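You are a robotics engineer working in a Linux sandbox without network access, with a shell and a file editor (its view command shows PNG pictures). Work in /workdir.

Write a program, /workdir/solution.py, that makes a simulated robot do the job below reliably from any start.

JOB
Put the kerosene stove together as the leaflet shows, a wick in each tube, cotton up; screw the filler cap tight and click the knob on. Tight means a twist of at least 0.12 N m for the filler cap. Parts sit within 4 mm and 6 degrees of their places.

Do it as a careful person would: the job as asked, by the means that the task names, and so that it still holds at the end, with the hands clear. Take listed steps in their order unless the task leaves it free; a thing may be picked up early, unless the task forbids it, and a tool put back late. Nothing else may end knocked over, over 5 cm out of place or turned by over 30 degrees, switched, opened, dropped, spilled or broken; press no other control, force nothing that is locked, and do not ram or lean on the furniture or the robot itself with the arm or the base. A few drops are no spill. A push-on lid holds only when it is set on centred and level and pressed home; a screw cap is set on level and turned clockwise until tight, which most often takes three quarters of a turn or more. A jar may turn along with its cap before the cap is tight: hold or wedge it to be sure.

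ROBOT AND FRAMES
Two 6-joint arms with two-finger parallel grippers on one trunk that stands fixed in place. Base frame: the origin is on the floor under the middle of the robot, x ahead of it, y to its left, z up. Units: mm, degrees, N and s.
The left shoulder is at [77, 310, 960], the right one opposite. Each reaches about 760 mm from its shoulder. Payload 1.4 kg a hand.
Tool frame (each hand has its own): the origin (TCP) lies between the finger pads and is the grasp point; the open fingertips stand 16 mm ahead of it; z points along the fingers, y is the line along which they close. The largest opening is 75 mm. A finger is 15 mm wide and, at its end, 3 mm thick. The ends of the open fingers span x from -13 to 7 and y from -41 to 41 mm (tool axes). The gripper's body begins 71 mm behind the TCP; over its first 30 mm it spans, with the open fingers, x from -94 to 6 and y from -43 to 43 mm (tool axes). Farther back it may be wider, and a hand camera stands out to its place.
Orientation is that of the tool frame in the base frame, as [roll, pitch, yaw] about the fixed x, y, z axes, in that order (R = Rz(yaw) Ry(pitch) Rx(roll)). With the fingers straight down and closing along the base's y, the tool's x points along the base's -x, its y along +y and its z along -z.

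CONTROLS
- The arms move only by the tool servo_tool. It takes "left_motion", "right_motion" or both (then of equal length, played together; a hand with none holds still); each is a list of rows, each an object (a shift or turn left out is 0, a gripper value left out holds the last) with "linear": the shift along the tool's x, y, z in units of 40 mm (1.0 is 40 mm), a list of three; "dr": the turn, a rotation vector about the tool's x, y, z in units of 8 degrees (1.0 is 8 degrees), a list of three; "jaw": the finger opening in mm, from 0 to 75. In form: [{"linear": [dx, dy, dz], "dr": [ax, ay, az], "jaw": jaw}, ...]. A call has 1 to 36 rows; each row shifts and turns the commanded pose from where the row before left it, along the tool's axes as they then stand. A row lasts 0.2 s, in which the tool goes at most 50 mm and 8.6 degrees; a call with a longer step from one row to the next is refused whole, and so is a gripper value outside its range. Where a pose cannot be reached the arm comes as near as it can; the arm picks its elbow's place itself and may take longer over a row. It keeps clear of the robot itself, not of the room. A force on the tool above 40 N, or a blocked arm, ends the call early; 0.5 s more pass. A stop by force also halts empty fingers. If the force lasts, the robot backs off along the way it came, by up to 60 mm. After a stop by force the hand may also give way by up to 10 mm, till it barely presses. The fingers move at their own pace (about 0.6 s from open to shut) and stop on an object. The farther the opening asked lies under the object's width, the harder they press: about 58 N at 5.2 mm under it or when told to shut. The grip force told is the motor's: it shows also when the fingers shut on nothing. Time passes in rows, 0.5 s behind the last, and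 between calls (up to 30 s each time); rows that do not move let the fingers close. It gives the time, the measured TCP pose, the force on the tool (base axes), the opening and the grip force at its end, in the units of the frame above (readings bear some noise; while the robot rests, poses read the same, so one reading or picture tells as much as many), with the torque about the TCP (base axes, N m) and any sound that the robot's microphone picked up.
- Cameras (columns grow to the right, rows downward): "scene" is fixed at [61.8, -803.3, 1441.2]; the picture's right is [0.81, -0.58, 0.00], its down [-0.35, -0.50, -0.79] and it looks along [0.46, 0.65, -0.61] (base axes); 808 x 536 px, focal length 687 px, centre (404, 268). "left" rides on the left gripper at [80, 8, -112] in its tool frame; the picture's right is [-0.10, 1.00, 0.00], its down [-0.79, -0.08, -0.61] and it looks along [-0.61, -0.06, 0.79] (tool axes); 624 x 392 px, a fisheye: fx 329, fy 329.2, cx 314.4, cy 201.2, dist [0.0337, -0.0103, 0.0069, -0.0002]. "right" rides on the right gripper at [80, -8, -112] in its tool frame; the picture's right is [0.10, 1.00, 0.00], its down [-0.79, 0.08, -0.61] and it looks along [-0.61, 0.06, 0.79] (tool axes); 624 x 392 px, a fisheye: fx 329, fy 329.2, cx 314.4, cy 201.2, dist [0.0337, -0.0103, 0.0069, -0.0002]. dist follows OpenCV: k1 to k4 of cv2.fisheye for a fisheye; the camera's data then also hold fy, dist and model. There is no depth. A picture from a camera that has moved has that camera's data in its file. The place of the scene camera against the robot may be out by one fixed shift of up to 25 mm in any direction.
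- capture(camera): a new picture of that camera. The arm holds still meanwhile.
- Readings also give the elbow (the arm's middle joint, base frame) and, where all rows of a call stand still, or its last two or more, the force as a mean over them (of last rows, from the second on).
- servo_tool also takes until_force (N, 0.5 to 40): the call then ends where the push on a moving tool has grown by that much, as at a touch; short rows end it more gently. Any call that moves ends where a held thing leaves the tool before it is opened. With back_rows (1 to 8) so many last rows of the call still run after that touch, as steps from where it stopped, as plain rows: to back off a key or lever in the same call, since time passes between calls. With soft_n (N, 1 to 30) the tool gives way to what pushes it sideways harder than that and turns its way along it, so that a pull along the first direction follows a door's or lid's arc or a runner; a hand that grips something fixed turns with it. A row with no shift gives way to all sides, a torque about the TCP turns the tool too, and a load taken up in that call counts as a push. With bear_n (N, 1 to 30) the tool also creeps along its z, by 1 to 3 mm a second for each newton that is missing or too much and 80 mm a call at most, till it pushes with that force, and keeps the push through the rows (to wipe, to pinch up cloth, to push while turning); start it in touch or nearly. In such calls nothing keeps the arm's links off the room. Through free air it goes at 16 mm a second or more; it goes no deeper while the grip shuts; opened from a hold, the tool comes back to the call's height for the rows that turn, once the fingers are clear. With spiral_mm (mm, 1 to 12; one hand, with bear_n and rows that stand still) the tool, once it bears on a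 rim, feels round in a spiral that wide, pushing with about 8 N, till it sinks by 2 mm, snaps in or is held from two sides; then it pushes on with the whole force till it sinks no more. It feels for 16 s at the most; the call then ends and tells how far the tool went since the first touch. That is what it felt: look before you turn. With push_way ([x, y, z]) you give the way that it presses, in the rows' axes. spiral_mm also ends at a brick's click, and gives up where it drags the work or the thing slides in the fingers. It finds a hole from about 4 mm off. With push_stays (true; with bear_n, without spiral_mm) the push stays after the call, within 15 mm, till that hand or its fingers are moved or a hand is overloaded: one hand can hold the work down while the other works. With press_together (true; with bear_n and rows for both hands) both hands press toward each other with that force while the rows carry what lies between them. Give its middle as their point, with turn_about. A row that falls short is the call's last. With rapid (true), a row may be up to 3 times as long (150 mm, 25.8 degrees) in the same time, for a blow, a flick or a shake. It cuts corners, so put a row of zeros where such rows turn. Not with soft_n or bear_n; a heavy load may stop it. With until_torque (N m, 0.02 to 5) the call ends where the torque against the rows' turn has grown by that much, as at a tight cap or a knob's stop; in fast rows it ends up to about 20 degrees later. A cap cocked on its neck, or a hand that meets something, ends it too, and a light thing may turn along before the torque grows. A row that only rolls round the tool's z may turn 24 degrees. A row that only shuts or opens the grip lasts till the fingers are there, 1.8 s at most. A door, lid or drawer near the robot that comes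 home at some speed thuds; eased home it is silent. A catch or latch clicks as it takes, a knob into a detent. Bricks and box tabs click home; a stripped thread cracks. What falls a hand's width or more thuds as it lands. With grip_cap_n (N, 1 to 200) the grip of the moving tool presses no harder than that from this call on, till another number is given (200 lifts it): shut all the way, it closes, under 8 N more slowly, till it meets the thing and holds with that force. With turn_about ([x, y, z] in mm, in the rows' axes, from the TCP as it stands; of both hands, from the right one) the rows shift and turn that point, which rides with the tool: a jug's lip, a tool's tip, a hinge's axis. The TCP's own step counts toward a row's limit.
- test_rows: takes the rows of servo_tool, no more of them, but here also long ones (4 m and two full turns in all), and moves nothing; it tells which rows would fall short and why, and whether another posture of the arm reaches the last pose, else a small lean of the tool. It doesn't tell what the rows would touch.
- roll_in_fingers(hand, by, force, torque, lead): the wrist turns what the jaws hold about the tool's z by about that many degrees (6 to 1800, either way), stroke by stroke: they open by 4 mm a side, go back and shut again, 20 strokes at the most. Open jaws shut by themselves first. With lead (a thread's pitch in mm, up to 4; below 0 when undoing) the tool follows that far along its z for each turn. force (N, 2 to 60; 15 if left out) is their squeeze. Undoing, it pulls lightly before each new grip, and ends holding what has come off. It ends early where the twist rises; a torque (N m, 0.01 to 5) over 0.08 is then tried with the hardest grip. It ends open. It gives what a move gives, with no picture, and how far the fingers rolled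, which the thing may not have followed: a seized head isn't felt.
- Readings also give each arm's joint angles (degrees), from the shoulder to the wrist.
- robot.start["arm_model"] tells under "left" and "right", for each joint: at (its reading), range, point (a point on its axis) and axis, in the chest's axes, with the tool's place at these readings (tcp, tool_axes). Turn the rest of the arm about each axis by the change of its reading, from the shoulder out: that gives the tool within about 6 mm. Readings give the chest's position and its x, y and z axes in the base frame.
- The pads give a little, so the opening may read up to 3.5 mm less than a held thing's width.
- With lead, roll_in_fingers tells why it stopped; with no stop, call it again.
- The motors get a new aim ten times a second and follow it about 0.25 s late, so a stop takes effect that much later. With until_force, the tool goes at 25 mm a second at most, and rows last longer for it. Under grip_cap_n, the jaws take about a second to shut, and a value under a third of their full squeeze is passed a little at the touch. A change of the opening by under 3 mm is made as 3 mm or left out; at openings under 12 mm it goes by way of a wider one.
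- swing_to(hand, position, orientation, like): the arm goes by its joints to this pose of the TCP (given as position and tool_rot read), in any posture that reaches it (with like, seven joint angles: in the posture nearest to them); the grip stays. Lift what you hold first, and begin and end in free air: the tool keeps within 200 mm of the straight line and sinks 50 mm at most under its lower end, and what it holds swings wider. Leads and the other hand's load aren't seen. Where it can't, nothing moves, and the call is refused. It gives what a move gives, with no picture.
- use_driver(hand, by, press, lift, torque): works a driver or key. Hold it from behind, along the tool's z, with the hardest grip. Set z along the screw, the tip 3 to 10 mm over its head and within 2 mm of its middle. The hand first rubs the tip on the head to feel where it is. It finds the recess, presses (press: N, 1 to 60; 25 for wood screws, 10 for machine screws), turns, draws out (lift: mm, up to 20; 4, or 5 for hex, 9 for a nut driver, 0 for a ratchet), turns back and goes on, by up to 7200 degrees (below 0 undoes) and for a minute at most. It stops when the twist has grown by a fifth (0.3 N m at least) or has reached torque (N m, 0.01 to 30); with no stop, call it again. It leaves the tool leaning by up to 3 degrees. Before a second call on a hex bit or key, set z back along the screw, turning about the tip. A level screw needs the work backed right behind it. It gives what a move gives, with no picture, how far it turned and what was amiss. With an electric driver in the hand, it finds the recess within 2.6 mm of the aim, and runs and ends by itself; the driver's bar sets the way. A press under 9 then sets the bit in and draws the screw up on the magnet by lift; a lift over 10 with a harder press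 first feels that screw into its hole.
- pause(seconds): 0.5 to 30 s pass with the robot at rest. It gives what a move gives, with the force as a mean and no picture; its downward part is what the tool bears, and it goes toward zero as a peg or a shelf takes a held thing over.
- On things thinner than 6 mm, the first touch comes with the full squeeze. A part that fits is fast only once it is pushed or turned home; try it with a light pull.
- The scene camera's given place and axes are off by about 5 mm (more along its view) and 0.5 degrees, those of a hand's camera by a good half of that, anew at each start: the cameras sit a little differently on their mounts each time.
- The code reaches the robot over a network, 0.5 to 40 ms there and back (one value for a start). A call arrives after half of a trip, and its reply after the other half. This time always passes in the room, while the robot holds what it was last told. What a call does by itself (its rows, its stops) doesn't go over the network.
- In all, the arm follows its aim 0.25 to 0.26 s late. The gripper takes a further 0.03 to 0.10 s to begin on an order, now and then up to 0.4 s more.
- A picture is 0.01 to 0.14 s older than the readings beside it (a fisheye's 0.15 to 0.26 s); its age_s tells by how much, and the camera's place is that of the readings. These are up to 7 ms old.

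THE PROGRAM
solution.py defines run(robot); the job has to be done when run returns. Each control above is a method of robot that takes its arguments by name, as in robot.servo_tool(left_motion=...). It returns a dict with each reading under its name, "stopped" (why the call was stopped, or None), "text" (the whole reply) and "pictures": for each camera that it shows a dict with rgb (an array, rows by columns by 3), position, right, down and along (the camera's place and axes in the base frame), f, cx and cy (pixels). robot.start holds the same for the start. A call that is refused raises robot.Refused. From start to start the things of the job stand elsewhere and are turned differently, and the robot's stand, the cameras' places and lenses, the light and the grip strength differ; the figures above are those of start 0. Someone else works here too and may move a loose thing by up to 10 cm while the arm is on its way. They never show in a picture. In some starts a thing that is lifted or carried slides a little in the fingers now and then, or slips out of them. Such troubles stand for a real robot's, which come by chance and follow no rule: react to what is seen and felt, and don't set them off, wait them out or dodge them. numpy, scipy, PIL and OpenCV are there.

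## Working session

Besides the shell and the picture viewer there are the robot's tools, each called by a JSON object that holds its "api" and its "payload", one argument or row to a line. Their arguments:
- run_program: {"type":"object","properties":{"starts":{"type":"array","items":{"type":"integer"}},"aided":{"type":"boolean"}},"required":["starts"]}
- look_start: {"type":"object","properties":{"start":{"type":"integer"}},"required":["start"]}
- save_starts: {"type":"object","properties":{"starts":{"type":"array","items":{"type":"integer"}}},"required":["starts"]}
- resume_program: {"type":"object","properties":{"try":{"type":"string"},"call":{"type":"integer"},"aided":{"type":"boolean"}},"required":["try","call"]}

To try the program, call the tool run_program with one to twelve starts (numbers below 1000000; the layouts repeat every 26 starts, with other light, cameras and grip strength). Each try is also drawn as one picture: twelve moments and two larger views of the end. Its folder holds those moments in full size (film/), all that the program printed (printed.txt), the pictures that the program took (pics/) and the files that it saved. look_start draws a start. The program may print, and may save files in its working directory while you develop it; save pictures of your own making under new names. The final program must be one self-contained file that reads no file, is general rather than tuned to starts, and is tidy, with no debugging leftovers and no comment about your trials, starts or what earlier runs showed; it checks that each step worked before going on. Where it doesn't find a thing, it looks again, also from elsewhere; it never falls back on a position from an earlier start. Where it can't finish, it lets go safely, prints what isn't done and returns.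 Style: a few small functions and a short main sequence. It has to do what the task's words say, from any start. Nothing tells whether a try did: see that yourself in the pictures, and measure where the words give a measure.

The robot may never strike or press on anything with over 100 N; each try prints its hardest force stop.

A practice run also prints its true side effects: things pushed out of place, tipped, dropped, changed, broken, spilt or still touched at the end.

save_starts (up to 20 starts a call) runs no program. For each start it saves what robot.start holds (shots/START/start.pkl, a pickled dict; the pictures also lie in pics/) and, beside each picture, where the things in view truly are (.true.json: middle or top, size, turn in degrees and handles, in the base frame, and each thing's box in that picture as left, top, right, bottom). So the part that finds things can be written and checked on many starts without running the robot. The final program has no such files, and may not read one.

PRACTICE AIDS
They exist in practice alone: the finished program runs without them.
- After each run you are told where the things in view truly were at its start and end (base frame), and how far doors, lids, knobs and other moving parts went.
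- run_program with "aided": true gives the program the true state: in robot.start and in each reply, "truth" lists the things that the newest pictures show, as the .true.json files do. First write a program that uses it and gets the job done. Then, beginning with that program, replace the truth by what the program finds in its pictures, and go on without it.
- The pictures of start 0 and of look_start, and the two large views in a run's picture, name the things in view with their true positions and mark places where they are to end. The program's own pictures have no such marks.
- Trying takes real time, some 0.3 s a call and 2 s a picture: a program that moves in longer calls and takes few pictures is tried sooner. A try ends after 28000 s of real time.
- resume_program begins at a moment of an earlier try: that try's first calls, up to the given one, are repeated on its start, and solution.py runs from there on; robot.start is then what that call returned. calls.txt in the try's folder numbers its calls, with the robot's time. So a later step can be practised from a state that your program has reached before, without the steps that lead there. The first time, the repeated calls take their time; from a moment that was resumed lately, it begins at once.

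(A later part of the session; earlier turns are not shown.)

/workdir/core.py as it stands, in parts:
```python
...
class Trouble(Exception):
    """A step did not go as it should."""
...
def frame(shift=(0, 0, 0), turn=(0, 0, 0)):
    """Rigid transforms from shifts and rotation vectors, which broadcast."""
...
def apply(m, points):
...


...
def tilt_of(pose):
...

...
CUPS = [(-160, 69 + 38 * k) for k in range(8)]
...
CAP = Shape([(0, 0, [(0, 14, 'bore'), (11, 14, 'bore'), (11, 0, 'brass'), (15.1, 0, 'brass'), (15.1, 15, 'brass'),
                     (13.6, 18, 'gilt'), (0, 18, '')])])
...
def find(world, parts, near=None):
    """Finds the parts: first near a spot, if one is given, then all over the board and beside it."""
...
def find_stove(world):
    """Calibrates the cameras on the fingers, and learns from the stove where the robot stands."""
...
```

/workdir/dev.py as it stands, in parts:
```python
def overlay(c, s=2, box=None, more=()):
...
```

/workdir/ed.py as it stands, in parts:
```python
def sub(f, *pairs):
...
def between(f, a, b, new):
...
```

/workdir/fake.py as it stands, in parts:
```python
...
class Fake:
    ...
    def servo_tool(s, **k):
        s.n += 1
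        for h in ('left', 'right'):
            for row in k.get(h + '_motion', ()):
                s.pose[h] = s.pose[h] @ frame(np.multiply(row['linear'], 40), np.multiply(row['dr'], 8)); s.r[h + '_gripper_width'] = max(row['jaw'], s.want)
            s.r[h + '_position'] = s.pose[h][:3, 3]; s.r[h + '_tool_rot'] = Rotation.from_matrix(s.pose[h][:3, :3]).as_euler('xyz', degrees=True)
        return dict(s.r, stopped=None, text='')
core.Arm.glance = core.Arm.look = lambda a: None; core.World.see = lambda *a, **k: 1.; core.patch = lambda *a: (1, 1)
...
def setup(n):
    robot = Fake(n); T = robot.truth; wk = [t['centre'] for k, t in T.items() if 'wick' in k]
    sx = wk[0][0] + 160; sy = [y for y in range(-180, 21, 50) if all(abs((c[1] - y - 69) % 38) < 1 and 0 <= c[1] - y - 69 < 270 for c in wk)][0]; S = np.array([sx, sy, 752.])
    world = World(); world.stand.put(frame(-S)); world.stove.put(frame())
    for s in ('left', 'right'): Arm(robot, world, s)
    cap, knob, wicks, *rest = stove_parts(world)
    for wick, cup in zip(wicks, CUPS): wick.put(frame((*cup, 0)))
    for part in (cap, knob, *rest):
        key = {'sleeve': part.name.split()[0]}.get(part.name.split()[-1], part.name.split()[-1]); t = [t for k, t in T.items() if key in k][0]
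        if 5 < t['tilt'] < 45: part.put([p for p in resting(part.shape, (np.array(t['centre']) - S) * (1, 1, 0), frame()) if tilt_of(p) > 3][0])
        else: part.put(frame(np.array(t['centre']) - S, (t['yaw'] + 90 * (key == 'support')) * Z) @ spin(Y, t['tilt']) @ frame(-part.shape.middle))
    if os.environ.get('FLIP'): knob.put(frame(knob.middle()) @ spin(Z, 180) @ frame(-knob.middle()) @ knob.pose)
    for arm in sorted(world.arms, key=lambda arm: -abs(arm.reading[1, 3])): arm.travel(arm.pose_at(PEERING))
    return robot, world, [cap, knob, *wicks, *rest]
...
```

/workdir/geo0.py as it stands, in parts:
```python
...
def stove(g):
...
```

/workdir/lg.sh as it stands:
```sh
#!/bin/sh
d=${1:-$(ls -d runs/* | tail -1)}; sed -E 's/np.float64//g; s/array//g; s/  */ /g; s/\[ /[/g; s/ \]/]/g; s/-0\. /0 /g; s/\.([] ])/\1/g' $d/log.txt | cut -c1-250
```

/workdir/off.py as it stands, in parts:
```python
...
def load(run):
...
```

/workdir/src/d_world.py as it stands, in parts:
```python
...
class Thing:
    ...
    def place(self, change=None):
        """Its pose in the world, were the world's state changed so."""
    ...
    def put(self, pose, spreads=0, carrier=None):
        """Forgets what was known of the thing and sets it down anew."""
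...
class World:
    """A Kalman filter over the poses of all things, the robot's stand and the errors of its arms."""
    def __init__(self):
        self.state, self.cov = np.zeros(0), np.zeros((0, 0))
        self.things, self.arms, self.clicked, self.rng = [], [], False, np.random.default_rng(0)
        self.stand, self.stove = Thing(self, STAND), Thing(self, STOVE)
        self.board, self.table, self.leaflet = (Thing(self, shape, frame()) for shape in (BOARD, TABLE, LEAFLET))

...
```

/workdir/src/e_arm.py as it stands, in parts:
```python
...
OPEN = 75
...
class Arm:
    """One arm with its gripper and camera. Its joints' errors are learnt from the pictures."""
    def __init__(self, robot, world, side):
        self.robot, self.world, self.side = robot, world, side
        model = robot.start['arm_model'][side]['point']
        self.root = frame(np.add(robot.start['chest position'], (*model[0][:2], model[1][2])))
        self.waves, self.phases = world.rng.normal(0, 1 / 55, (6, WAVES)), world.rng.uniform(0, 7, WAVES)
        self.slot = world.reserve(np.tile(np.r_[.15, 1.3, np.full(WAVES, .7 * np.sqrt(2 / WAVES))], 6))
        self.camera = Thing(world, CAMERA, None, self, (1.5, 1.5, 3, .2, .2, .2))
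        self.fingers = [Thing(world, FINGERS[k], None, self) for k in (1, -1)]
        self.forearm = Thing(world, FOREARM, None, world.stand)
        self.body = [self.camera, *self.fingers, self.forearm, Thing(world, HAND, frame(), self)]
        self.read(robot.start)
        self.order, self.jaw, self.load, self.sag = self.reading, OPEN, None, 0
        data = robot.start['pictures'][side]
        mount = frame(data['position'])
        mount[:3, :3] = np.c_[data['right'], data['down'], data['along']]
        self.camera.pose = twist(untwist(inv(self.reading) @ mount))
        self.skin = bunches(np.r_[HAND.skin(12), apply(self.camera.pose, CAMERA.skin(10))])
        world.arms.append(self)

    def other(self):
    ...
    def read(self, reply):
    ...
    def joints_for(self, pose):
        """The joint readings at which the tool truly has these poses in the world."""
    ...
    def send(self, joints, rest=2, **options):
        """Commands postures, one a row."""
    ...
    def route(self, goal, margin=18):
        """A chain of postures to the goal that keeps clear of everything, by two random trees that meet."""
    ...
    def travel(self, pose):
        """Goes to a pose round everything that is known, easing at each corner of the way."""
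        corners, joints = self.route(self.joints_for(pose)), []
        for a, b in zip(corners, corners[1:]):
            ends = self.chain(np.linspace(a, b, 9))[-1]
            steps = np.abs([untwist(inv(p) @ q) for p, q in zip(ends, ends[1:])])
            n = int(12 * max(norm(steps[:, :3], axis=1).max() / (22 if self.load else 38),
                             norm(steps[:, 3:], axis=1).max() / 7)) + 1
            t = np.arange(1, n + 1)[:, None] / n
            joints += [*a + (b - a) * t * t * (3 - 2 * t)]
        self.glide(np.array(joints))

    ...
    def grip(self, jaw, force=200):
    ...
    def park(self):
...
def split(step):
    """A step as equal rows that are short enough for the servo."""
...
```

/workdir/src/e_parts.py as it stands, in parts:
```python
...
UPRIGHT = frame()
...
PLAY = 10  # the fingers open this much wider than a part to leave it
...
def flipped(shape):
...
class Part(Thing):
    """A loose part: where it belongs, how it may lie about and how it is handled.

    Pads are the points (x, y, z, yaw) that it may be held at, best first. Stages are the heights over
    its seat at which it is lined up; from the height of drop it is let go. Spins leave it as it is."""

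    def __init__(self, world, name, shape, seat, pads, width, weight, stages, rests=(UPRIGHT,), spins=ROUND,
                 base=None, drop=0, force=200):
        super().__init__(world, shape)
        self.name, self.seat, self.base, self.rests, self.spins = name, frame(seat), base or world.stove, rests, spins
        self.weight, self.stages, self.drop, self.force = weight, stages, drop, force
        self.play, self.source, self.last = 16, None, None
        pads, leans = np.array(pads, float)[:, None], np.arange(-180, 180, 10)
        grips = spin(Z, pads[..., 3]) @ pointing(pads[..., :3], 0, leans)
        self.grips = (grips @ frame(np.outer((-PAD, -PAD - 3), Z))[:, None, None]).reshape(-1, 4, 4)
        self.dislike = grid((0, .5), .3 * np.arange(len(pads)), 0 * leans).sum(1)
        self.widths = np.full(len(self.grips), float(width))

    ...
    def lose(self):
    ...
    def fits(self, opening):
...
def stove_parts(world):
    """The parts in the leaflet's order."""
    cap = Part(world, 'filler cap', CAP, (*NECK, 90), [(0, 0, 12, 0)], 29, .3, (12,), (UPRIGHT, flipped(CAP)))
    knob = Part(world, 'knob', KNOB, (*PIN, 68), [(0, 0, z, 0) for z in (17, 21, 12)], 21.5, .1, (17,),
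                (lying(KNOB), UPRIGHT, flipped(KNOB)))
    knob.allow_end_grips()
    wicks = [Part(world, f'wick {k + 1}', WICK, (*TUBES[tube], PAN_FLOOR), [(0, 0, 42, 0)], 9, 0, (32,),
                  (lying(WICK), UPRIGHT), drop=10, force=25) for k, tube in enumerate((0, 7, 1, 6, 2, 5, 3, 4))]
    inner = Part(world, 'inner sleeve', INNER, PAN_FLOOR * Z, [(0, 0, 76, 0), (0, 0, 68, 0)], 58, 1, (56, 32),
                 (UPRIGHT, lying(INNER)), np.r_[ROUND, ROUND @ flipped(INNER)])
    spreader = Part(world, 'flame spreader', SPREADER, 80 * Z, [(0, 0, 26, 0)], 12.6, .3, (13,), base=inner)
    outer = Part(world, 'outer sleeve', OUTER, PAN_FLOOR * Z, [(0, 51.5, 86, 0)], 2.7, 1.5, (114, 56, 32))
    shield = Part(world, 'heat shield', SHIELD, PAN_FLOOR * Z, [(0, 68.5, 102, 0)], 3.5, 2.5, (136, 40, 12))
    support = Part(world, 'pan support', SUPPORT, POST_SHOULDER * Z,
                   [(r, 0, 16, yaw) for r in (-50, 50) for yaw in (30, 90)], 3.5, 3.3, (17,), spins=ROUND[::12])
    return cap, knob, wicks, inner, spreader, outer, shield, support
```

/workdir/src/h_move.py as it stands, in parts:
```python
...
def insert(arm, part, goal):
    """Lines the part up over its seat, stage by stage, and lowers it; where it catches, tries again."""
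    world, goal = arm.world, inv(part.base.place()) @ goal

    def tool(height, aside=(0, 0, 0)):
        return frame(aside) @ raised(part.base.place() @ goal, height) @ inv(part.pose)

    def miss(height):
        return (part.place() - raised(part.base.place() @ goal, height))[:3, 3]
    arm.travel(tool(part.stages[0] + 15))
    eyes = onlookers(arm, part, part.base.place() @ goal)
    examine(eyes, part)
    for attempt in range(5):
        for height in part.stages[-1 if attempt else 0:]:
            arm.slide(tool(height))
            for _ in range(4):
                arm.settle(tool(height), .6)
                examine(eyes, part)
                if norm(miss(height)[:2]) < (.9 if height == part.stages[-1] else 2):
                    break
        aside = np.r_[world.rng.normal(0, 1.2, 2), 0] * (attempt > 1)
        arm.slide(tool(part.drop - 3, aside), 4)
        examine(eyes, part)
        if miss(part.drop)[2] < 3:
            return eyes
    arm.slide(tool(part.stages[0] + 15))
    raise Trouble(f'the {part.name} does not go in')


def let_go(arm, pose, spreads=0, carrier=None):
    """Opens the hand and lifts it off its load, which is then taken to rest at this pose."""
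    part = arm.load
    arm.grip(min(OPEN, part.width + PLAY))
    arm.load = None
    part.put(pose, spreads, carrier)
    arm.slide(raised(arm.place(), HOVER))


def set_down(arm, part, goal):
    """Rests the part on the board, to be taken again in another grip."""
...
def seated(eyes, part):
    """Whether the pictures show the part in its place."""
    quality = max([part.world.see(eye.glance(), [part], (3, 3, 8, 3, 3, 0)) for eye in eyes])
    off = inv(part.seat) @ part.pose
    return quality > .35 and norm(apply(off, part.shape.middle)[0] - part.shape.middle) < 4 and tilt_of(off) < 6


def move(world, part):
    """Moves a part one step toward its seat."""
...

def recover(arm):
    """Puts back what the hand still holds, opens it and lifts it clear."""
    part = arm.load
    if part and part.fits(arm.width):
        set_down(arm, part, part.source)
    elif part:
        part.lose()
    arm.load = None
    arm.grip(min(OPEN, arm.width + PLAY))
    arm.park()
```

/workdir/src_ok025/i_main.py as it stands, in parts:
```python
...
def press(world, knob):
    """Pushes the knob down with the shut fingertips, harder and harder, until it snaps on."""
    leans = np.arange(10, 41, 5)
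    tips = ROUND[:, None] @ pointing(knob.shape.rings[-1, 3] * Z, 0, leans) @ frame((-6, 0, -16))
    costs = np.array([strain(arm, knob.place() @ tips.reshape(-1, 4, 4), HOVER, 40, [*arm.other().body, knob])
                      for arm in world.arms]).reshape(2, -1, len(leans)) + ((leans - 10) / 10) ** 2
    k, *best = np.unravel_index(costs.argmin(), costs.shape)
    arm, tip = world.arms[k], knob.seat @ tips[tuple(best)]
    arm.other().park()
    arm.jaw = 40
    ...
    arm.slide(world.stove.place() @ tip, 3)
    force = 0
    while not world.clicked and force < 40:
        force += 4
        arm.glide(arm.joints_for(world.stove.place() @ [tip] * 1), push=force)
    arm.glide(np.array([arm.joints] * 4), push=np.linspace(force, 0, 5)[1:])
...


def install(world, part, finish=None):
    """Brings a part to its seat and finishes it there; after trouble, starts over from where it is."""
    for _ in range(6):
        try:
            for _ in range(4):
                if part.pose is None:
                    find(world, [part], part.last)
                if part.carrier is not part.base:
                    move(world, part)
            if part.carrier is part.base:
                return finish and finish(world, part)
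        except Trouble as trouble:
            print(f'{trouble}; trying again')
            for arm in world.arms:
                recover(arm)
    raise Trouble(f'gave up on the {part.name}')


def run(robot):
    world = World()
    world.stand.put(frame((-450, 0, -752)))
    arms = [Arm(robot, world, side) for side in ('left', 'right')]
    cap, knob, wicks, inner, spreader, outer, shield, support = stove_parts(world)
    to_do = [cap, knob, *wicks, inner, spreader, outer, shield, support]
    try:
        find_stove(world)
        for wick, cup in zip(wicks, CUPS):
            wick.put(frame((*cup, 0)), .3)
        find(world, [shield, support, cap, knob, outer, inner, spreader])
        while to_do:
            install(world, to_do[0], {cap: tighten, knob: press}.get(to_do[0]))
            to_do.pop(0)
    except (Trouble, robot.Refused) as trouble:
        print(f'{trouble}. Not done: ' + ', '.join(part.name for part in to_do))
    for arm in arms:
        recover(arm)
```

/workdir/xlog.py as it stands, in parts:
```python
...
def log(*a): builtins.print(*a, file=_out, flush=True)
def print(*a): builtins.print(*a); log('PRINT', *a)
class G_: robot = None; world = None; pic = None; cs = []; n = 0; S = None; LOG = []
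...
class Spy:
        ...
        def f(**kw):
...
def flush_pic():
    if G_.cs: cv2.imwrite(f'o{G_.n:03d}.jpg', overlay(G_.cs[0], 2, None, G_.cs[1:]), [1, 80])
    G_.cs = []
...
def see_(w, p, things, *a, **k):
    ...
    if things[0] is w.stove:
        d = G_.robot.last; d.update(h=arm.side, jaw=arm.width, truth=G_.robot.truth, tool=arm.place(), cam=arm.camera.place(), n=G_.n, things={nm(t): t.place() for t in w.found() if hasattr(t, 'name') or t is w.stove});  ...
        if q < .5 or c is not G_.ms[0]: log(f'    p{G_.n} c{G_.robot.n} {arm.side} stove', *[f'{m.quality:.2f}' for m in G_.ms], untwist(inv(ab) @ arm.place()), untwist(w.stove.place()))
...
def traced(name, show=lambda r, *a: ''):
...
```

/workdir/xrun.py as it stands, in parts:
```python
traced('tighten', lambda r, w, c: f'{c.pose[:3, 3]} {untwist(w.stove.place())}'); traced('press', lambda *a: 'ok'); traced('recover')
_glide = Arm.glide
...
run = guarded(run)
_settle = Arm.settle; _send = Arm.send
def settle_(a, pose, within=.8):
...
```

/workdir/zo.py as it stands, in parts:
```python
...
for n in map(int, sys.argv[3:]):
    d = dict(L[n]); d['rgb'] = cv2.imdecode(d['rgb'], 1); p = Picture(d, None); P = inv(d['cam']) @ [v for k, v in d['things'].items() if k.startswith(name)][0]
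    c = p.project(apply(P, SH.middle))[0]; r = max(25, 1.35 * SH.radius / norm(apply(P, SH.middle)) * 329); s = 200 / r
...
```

```bash
cd /workdir; cp -r src src_ok025; cat > sm.sh <<'E'
#!/bin/sh
# short summary of runs
for d in "$@"; do echo "== $d"; ./lg.sh $d | awk '/^< plan/{s=$4 " " $6 "," $8 " " $10 "," $12} /^> plan/{n=$4 $5} /^< seated/{print n, s, $4, $5,$6,$7,$8,$9,$10} /PRINT|NOTE|END|Error|tighten [0-9]/{print}' | tr -d '()' | cut -c1-170; done
E
chmod +x sm.sh; ./sm.sh runs/025_start0 runs/025_start5
```

```text
== runs/025_start0
fillercap right 60,20 -20,20 True [0.1 -0.2 0.3 -0.1 -0.9 -0]
< tighten 274.3s [-89.5 28.7 84.5] [-0.2 -1 0 0 0 -0.1]
knob right 102,40 -90,-50 True [-0.2 1.2 -1.1 0.7 0.2 -0]
 F5.5z114 F7.5z113 F11.7z112 F14.5z112 NOTE call 206 None ['heard: snap']
knob right 102,40 -90,-50 True [-0.1 0.9 -1.8 0.8 0.1 -0]
wick1 right 70,40 20,40 True [0 0.2 -0.7 0.1 0.1 -0]
wick2 right 70,40 20,40 True [0 0.2 -0.5 0.1 0.1 -0]
wick3 right 80,40 30,40 True [-0.2 -0.2 0 0.1 -0.3 -0]
wick4 right 80,30 20,30 True [-0.7 0.2 -0.1 -0.2 -0.2 -0]
wick5 right 80,40 40,40 True [0 -0.2 -0.6 -0.1 0 0]
wick6 right 70,40 -40,40 True [-0.6 0.2 -0.4 -0.2 0.1 -0]
wick7 right 60,30 20,30 True [-0.7 -0.4 -0.6 0 0.1 -0]
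wick8 right 60,40 -10,40 True [0.1 0.3 -0.5 0.1 0 0]
innersleeve right -10,40 -0,40 True [0.7 1.3 0.2 0.3 0.6 -0]
flamespreader right 30,30 20,30 True [-1.4 -1.6 1 -0.2 0.7 0]
outersleeve right -60,40 40,40 True [1.2 0 -0.5 -0.2 0.2 -0]
heatshield right 10,50 40,50 True [-0.2 0.6 0.9 0.4 -0.2 -0]
pansupport right 30,40 30,40 True [1 -0.3 0.7 -0.1 0 -0.1]
END 1614s cpu 201s calls 853 pics 294
== runs/025_start5
fillercap right 20,10 -20,10 True [0.1 -0.1 0.8 -0.4 -0.8 -0]
< tighten 271.0s [-89.4 28.8 84.7] [0.1 -1.3 0 0 0 -0.2]
knob right -117,-30 70,60 True [0.4 0.4 -1.1 0.3 -0.1 0]
 F4.7z114 F7.6z113 F12.5z112 NOTE call 241 None ['heard: snap']
knob right -117,-30 70,60 True [0.4 -0.1 -1.1 0.1 -0.6 -0]
wick1 right 70,30 20,30 True [-0.4 -0.3 -0.5 0 -0.1 -0]
wick2 right 80,30 20,30 True [0.3 0.5 0 0.4 -0.1 -0]
wick3 right 80,30 30,30 True [-0.1 -0.3 -0.6 0.1 -0.3 -0]
wick4 right 90,20 20,20 True [0 0.3 0.1 -0.2 0 0]
wick5 right 80,30 50,30 True [0.2 0.6 -0.4 0 -0.2 0]
wick6 right 80,40 -40,40 True [-0.1 0.1 -0.1 -0.1 0.1 0]
wick7 right 60,30 30,30 True [0.4 0.3 -0.2 0.2 0.1 -0]
wick8 right 60,40 -10,40 True [-0.4 0.3 0 0 0 0]
innersleeve right 10,40 40,40 True [0.4 0.7 -0.2 0 0.3 0]
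flamespreader right -0,30 30,30 True [0.9 0.4 1.1 -0.3 0.6 0]
outersleeve right -50,30 50,30 True [0.1 1.6 -0.3 -0.2 0.5 -0]
heatshield right -0,40 60,40 True [0.7 -0.3 0.1 0 0.1 0]
pansupport left 7,40 -30,40 True [0.6 -1.2 -0.3 0 0.2 0.1]
END 1516s cpu 201s calls 761 pics 275
```

View /workdir/runs/025_start0/film.png

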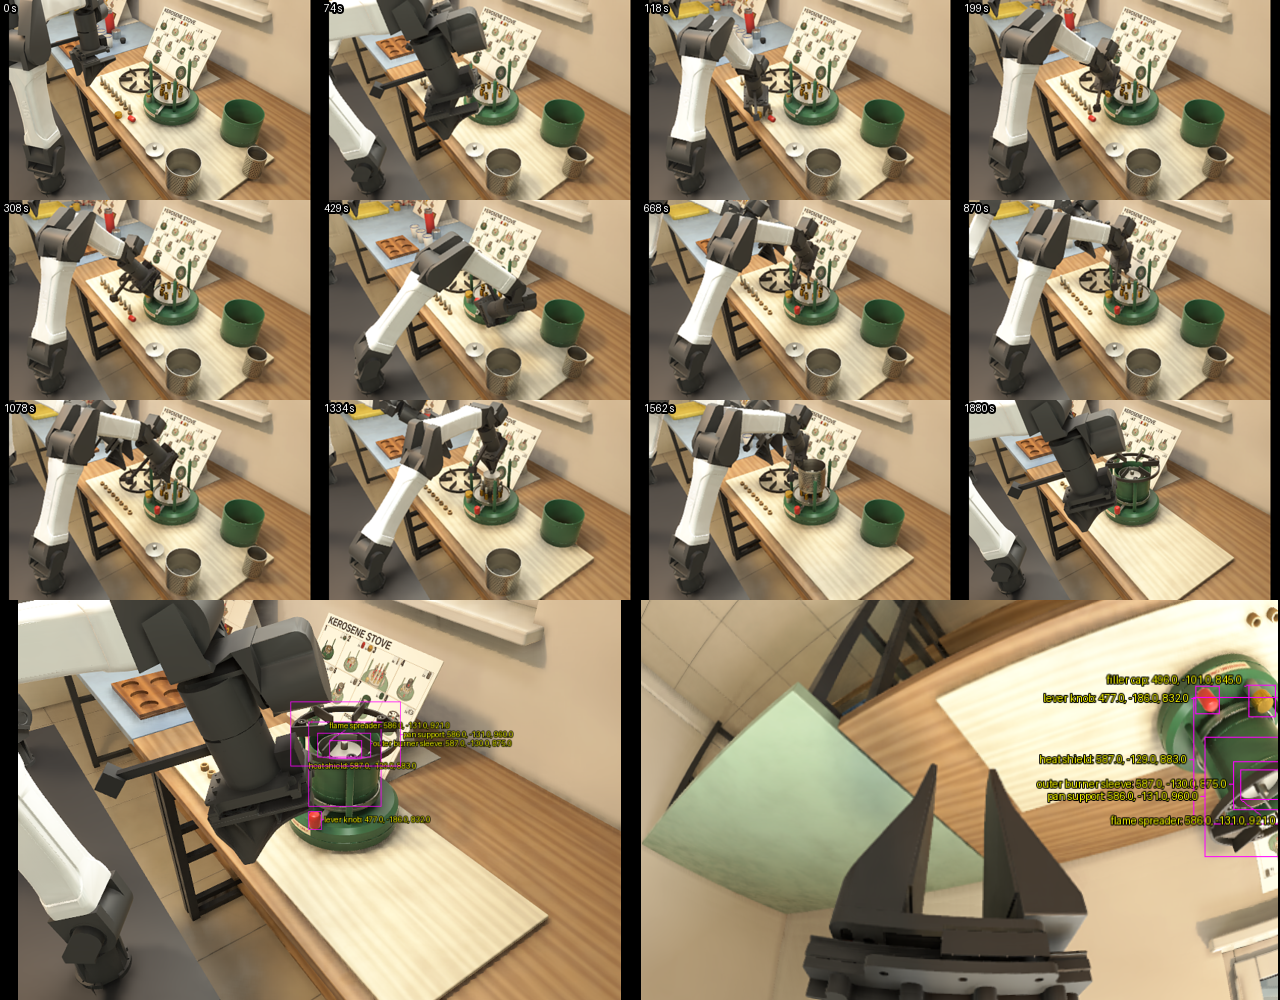

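```bash
cd /workdir && du -sh runs/025_start0/* | sort -h | tail -4; ls runs/025_start0/pics | head -4; ls runs/025_start0/pics | wc -l; df -h /workdir | tail -1; du -sh runs; ./lg.sh runs/025_start5 | awk '/> plan c[0-9]* wick 3/{f=1} /> plan c[0-9]* wick 4/{f=0} f' | cut -c1-150; ./lg.sh runs/025_start5 | awk '/> plan c[0-9]* heat/{f=1} f' | cut -c1-150 | grep -v " r heat\| l pan"
```

```text
1.7M	runs/025_start0/film.png
3.6M	runs/025_start0/film
95M	runs/025_start0/pics
100M	runs/025_start0/log.pkl
000_left.json
000_left.png
000_right.json
000_right.png
594
/dev/vda        252G  3.2G   79G   4% /
1.7G	runs
> plan c307 wick 3
< plan 0.5s right pick(yaw 80 lean 30) place(yaw 30 lean 30) pad [0 0 42] w 9.0+16 final True [16.9 35.9 75.5]
> pick c307 wick 3 right
 p96 c309 r wick 3 0.59 0.59 d [1.5 0.1 0.1 0 0 -0] at [-159.9 146.5 26] true[-0.1 -1.5 0] t0/0
 p97 c311 r wick 3 0.66 0.68 d [-0.1 0 0 0 0 -0] at [-159.9 146.4 26] true[-0.1 -1.4 0] t0/0
 p98 c314 r wick 3 0.68 0.66 d [0 0 0 0 0 -0] at [-159.9 146.4 26] true[-0.1 -1.4 -0] t0/0
 p99 c318 r wick 3 0.55 0.56 d [-0.9 0.1 0.1 -0.1 1 0] at [-160.9 144.2 64] true[-0.1 -1.2 -0] t1/1
< pick 12.9s width 9.0 force 27.6
> insert c318 wick 3 right
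 p100 c322 l wick 3 0.63 0.59 d [-1.1 -0.1 0.4 -0.1 0.3 -0] at [15.8 30.2 150.3] true[-1.8 2.3 0.7] t2/0
 p101 c323 r wick 3 0.65 0.67 d [0.3 -0.1 0.2 -0.3 -0.5 0] at [14.3 32.4 150.8] true[-0.2 0.1 0.2] t2/0
 p102 c329 l wick 3 0.55 0.60 d [0.2 0 0 0 -0.3 -0] at [15.3 35.4 132.9] true[-0.1 -0.6 0.1] t2/0
 p103 c330 r wick 3 0.65 0.62 d [0.1 0 -0.1 -0.1 -0.2 -0] at [15.6 35.2 132.5] true[-0.4 -0.3 0.5] t2/0
 p104 c335 l wick 3 0.68 0.71 d [0.2 0 -0.1 0 -0.3 -0] at [16.4 36.8 134.4] true[-0.1 0.4 -0.4] t2/1
 p105 c336 r wick 3 0.63 0.64 d [0 0 -0.1 -0.1 0 0] at [16.2 36.9 134.4] true[-0.1 0.3 -0.4] t2/1
 p106 c338 l wick 3 0.64 0.62 d [0 0 0 0 -0.1 -0] at [15.5 36.8 108.2] true[0.7 0.5 0.8] t2/0
 p107 c339 r wick 3 0.48 0.51 d [0 0 0 0 0 -0] at [16 36.6 108.7] true[0.1 0.6 0.3] t2/0
< insert 38.5s eyes 2 at [-0.2 1 7.3 0 -0.4 0]
> seated c341 wick 3
 p108 c342 l wick 3 0.66 0.66 d [-0.1 -0.1 0 0.1 -0.1 -0] at [16.4 37.2 101.4] true[-0.1 0.2 -0.4] t0/0
 p109 c343 r wick 3 0.56 0.60 d [0 -0.3 -0.6 0 -0.1 0] at [16.3 36.9 100.8] true[-0.1 0.4 0.2] t0/0
< seated 2.4s True [-0.1 -0.3 -0.6 0.1 -0.3 -0]
> plan c633 heat shield
< plan 0.2s right pick(yaw -0 lean 40) place(yaw 60 lean 40) pad [0 68.5 102] w 3.5+16 final True [0.7 0 75.5]
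> pick c633 heat shield right
< pick 20.7s width 3.3 force 56.9
> insert c649 heat shield right
 p236 c652 l heat shield 0.62 0.63 d [-0.6 -0.3 0.2 -0.2 0.1 -0.1] at [4.9 -2.7 295.5] true[-0.1 2.3 -0.5] t2/2
 p238 c659 l heat shield 0.83 0.84 d [0.1 0 0.1 0 0 0] at [2.4 1.2 272.4] true[0 1.4 -2.4] t1/1
 p240 c666 l heat shield 0.78 0.76 d [0.3 0 0 0 -0.1 0] at [3.5 1.6 173.6] true[0.3 0.5 -2.6] t1/1
 p242 c672 l heat shield 0.73 0.74 d [0.7 0 0 0 -0.3 0] at [3 1.3 171.6] true[-0.4 -0.5 -2.6] t1/1
 p244 c678 l heat shield 0.77 0.78 d [0.2 0 0.1 0 -0.1 -0] at [2.5 0 172.6] true[0.2 -0.5 -2.6] t0/0
 p246 c685 l heat shield 0.52 0.53 d [0.3 -0.1 0.1 0 -0.2 0] at [2 0.4 143.6] true[-0.3 -0.2 -2.6] t0/0
 p248 c691 l heat shield 0.52 0.53 d [0.2 0 0.1 0 -0.1 0] at [2.9 -0.9 144.7] true[0 -1.1 -2.7] t0/0
 p250 c697 l heat shield 0.52 0.54 d [0.1 0 0.1 0 0 0] at [2.9 -0.9 144.6] true[0.1 -1.2 -3.6] t0/0
 p252 c703 l heat shield 0.52 0.53 d [0.2 0 0.1 0 -0.1 -0] at [3.5 -0.1 144.2] true[-0.3 -1.2 -3.2] t1/1
 p254 c706 left stove 0.49 0.56 [0 0 0 0 0 -0] [2.1 -2.4 0 0 0 0.3]
 p254 c706 l heat shield 0.51 0.53 d [-0.4 -0.1 0.3 0 0 -0] at [3.7 -0.7 135] true[-0.7 -0.7 -3] t1/1
 p256 c713 l heat shield 0.51 0.53 d [0 0 0 0 0 0] at [1.7 -1.2 142.7] true[-0.5 -1.1 -2.7] t0/0
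 p258 c716 left stove 0.50 0.56 [0 0 0 0 0 0] [2.2 -2.4 0 0 0 0.3]
 p258 c716 l heat shield 0.50 0.55 d [0 0 0.2 0 -0.2 -0] at [3.6 -0.8 134.6] true[-0.4 -1.6 -3.6] t0/1
< insert 127.9s eyes 2 at [0.8 -3.1 2.7 -0.4 -0.4 0.4]
> seated c719 heat shield
 p260 c720 l heat shield 0.58 0.58 d [1.3 1 2.8 0.3 0.4 0] at [3.9 -1.7 134.3] true[-0.7 -0.7 -3.3] t0/1
< seated 2.4s True [0.7 -0.3 0.1 0 0.1 0]
> plan c722 pan support
< plan 0.1s left pick(yaw 7 lean 40) place(yaw -30 lean 40) pad [0 -50 16] w 3.5+16 final True [1.8 -2.3 195.2]
> pick c722 pan support left
< pick 16.8s width 3.6 force 57.2
> insert c732 pan support left
 p266 c736 r pan support 0.66 0.66 d [0 0 0.1 0.2 -0.1 -0] at [2.7 -6.5 247.9] true[0.5 -0.7 1.1] t2/2
 p268 c743 r pan support 0.68 0.68 d [0.1 0.1 -0.1 0 0 -0.1] at [1.6 -3.4 225.5] true[0.5 0.3 1.5] t0/0
 p270 c749 r pan support 0.65 0.65 d [0 0.1 -0.2 -0.1 0 -0] at [1.3 -2.3 221.7] true[-0.4 0.9 1.3] t0/0
 p272 c752 r pan support 0.66 0.65 d [0 0.1 -0.1 0 0 0.1] at [1.6 -2.5 207.8] true[0.1 0.8 1.2] t1/0
< insert 44.4s eyes 2 at [0.9 0 0.7 0.6 0 -0.5]
> seated c755 pan support
 p274 c756 r pan support 0.66 0.65 d [0.8 -1 -0.5 -0.1 0.2 0.1] at [1.6 -2.7 207.2] true[0.2 1 0.8] t0/0
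< seated 3.3s True [0.6 -1.2 -0.3 0 0.2 0.1]
> recover c758 left
> recover c760 right
END 1516s cpu 201s calls 761 pics 275
```

```bash
cd /workdir && ls runs/025_start5/pics | tail -4; python3 zo.py 025_start5 heat 237 238 260 261; python3 - <<'E'
import cv2
im = cv2.imread('/workdir/v/a.png'); print(im.shape)
E
./lg.sh runs/025_start5 | grep " r heat" | head -9 | cut -c1-150;  ./lg.sh runs/025_start0 | grep "heat" | tail -12 | cut -c1-150
```

```text
816_right.json
816_right.png
817_left.json
817_left.png
(400, 1600, 3)
 p232 c635 r heat shield 0.74 0.74 d [0.5 -0.8 0.4 0 0 -0] at [91.1 -335.4 56.2] true[-2.1 1.4 -0.2] t0/0
 p233 c641 r heat shield 0.73 0.74 d [-0.1 0.2 0.2 0 0 0] at [90.9 -335.3 56.3] true[-1.9 1.3 -0.3] t0/0
 p234 c646 r heat shield 0.74 0.74 d [0 0.1 0.1 0 0 0] at [90.9 -335.2 56.4] true[-1.9 1.2 -0.4] t0/0
 p235 c649 r heat shield 0.71 0.71 d [1.4 0.1 0.1 -0.3 0.3 0.9] at [97.5 -337.4 102.5] true[-1.5 2.4 -0.5] t2/1
 p237 c653 r heat shield 0.74 0.74 d [0.1 0.4 -0.2 0.2 -0.1 -0.1] at [4.2 -2.1 295.2] true[0.7 1.7 -0.2] t2/2
 p239 c660 r heat shield 0.76 0.76 d [-0.7 0.4 -0.5 0.1 0.2 -0.1] at [1.6 0.6 271.3] true[0.7 2 -1.3] t1/1
 p241 c667 r heat shield 0.80 0.79 d [-1 0.2 -0.5 0.1 0.4 -0.1] at [2.8 1.3 173.3] true[0.6 0.9 -2.3] t1/1
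 p243 c673 r heat shield 0.79 0.79 d [-1.2 -0.1 -0.4 0 0.4 -0.1] at [2.5 1 171.4] true[0 -0.2 -2.4] t1/1
 p245 c679 r heat shield 0.79 0.78 d [-1.3 0.3 -0.6 0.1 0.6 -0.1] at [2.3 -0.5 172.3] true[0.2 0.1 -2.3] t0/0
 p270 c797 r heat shield 0.62 0.63 d [-0.4 0.2 -0.4 0.1 0 -0] at [1.4 -0.4 142.4] true[0 -0.2 -1.4] t0/0
 p271 c802 l heat shield 0.51 0.51 d [1.3 0.1 0 0 -0.7 -0] at [1.9 0 143.4] true[-0.5 0.3 -1.4] t0/1
 p272 c803 r heat shield 0.63 0.64 d [-1.3 0.1 -0.3 0 0.7 0] at [1.3 0.1 143.4] true[0.2 0.2 -1.4] t0/0
 p273 c804 l heat shield 0.51 0.52 d [1.1 0 0.1 0 -0.6 -0] at [1.6 0.4 143.5] true[-0.2 -0.2 -1.5] t0/1
 p274 c805 r heat shield 0.63 0.63 d [-1.2 0 -0.2 0 0.6 0] at [1.2 0.1 143.4] true[0.3 0.2 -1.4] t0/0
 p275 c806 l heat shield 0.50 0.50 d [1.4 0 0.1 0 -0.7 -0] at [1.7 0.5 143.5] true[-0.3 -0.2 -1.5] t0/1
 p276 c807 r heat shield 0.64 0.64 d [-1.4 0 -0.1 0 0.7 0] at [1.2 0.1 143.3] true[0.2 0.2 -1.3] t0/0
 p277 c809 l heat shield 0.59 0.59 d [0.7 0.3 0 0.1 -0.4 -0] at [2.6 1.4 134] true[-0.1 -2.3 -2] t1/1
 p278 c810 r heat shield 0.60 0.61 d [-1.6 -0.2 -0.3 -0.1 0.8 0] at [2.1 -0.1 132.8] true[0.4 -0.5 -0.8] t1/1
> seated c812 heat shield
 p279 c813 l heat shield 0.62 0.65 d [-0.1 0.5 1.3 0.5 0.3 -0] at [1.7 -0.9 132.8] true[1.8 1 -1.8] t0/1
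 p280 c814 r heat shield 0.70 0.79 d [0 0.1 -0.4 -0.1 -0.5 0] at [1 -0.8 132.4] true[2.3 0.8 -1.4] t0/0
```

View /workdir/v/a.png

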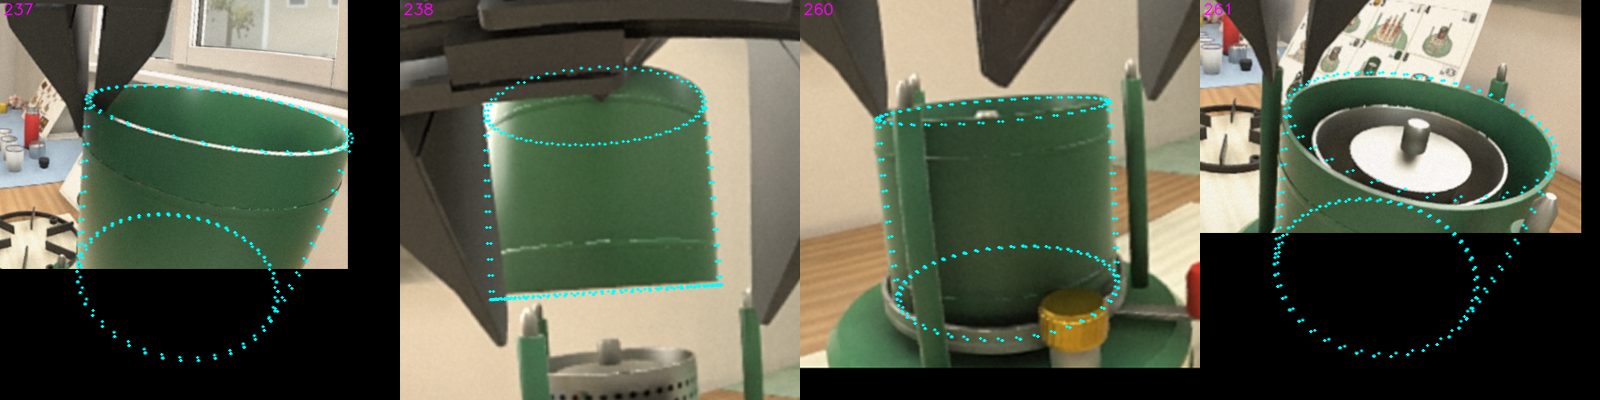

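```bash
cd /workdir && python3 - <<'E'
from ed import *
sub('src/e_parts.py', "base=None, drop=0, force=200):", "base=None, drop=0, snag=5, force=200):", "self.weight, self.stages, self.drop, self.force = weight, stages, drop, force", "self.weight, self.stages, self.drop, self.snag, self.force = weight, stages, drop, snag, force",
    "29, .3, (12,), (UPRIGHT, flipped(CAP)))", "29, .3, (12,), (UPRIGHT, flipped(CAP)),\n               snag=3)",
    "from the height of drop it is let go. Spins leave it as it is.", "from the height of drop it is let go. If it stays higher than\n    snag, it has caught on something. Spins leave it as it is.")
sub('src/h_move.py', "miss(part.drop)[2] < 3", "miss(part.drop)[2] < part.snag",
    "    return quality > .35 and norm(apply(off, part.shape.middle)[0] - part.shape.middle) < 4 and tilt_of(off) < 6",
    "    shift = apply(off, part.shape.middle)[0] - part.shape.middle\n    return quality > .35 and norm(shift[:2]) < 4 and shift[2] < part.snag and tilt_of(off) < 6",
    "    part = arm.load\n    if part and part.fits", "    part = arm.load\n    arm.send([], rest=4)\n    if part and part.fits")
between('src/i_main.py', 'def install(', None, '''def install(world, part, finish=None):
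    """Brings a part to its seat and finishes it there; after trouble, starts over from where it is."""
    for attempt in range(8):
        try:
            if attempt:
                retreat(world)
            for _ in range(5):
                if part.pose is None:
                    find(world, [part], part.last)
                if part.carrier is not part.base:
                    move(world, part)
            if part.carrier is part.base:
                return finish and finish(world, part)
        except Trouble as trouble:
            print(f'{trouble}; trying again')
            part.dislike += world.rng.uniform(0, 2, len(part.dislike))
    raise Trouble(f'gave up on the {part.name}')


def run(robot):
    world = World()
    world.stand.put(frame((-450, 0, -752)))
    world.arms = [Arm(robot, world, side) for side in ('left', 'right')]
    cap, knob, wicks, inner, spreader, outer, shield, support = stove_parts(world)
    to_do = [cap, knob, *wicks, inner, spreader, outer, shield, support]
    try:
        find_stove(world)
        for wick, cup in zip(wicks, CUPS):
            wick.put(frame((*cup, 0)), .3)
        find(world, [shield, support, cap, knob, outer, inner, spreader])
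        while to_do:
            install(world, to_do[0], {cap: tighten, knob: press}.get(to_do[0]))
            to_do.pop(0)
    except (Trouble, robot.Refused) as trouble:
        print(f'{trouble}. Not done: ' + ', '.join(part.name for part in to_do))
    try:
        retreat(world)
    except (Trouble, robot.Refused) as trouble:
        print(f'{trouble}; the hands may not be clear')
''')
between('src/h_move.py', 'def recover(arm)', None, '''def retreat(world):
    """Puts back what a hand still holds, opens both hands and parks them, the last to come first."""
    for arm in (world.mover, world.mover.other()):
        part = arm.load
        arm.send([], rest=4)
        if part and part.fits(arm.width):
            set_down(arm, part, part.source)
        elif part:
            part.lose()
        arm.load = None
        arm.grip(min(OPEN, arm.width + PLAY))
        arm.park()


''')
sub('src/e_arm.py', "        world.arms.append(self)\n", "        world.mover = self\n", "        corners, joints = self.route(self.joints_for(pose)), []\n", "        corners, joints, self.world.mover = self.route(self.joints_for(pose)), [], self\n")
sub('src/d_world.py', "        self.things, self.arms, self.clicked, self.rng = [], [], False, np.random.default_rng(0)\n", "        self.things, self.arms, self.mover, self.clicked = [], [], None, False\n        self.rng = np.random.default_rng(0)\n")
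sub('src/i_main.py', "while not world.clicked and force < 40:", "while not world.clicked and force < 32:", "    force = 0\n", "    force, world.clicked = 0, False\n", "world.stove.place() @ [tip] * 1", "world.stove.place() @ tip[None]")
sub('fake.py', "    for s in ('left', 'right'): Arm(robot, world, s)", "    world.arms = [Arm(robot, world, s) for s in ('left', 'right')]", "return dict(s.r, stopped=None, text='')", "return dict(s.r, stopped=None, text='snap')")
sub('xrun.py', "traced('recover')", "traced('retreat')")
s = open('xrun.py').read(); open('xrun.py', 'w').write(s[:s.index('_settle = ')])
sub('xlog.py', "d['rgb'] = cv2.imencode('.png', d['rgb'])[1] if d['rgb'].ndim == 3 and KEEP else None;", "d['rgb'] = None; d['call'] = G_.robot.n;", "overlay(G_.cs[0], 2, None, G_.cs[1:]), [1, 80])", "overlay(G_.cs[0], 2, None, G_.cs[1:]), [1, 70])")
sub('zo.py', "d['rgb'] = cv2.imdecode(d['rgb'], 1);", "d['rgb'] = cv2.imread(sorted(__import__('glob').glob(f'runs/{run}/pics/*_*t.png'), key=lambda f: int(f.split('/')[-1].split('_')[0]))[n + 1])[..., ::-1];")
E
./mk.sh; P=knob,heat python3 fake.py 2 | cut -c1-200; ./mk.sh dev.py xlog.py xrun.py; python3 - <<'E'
import glob, pickle, cv2, numpy as np
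fs = sorted(glob.glob('/workdir/runs/025_start5/pics/*_*t.png'), key=lambda f: int(f.split('/')[-1].split('_')[0])); L = {d['n']: d for d in pickle.load(open('/workdir/runs/025_start5/log.pkl', 'rb'))}
print(len(fs), max(L), np.abs(cv2.imread(fs[101])[..., ::-1].astype(int) - cv2.imdecode(L[100]['rgb'], 1)).max())
E
```

```text
2: knob:r(88,11)(59,10)*[17s] knob:l(-121,40)(-160,-50)[5s] heat:r(24,40)(60,40) | 23s 51 calls
277 275 0
```

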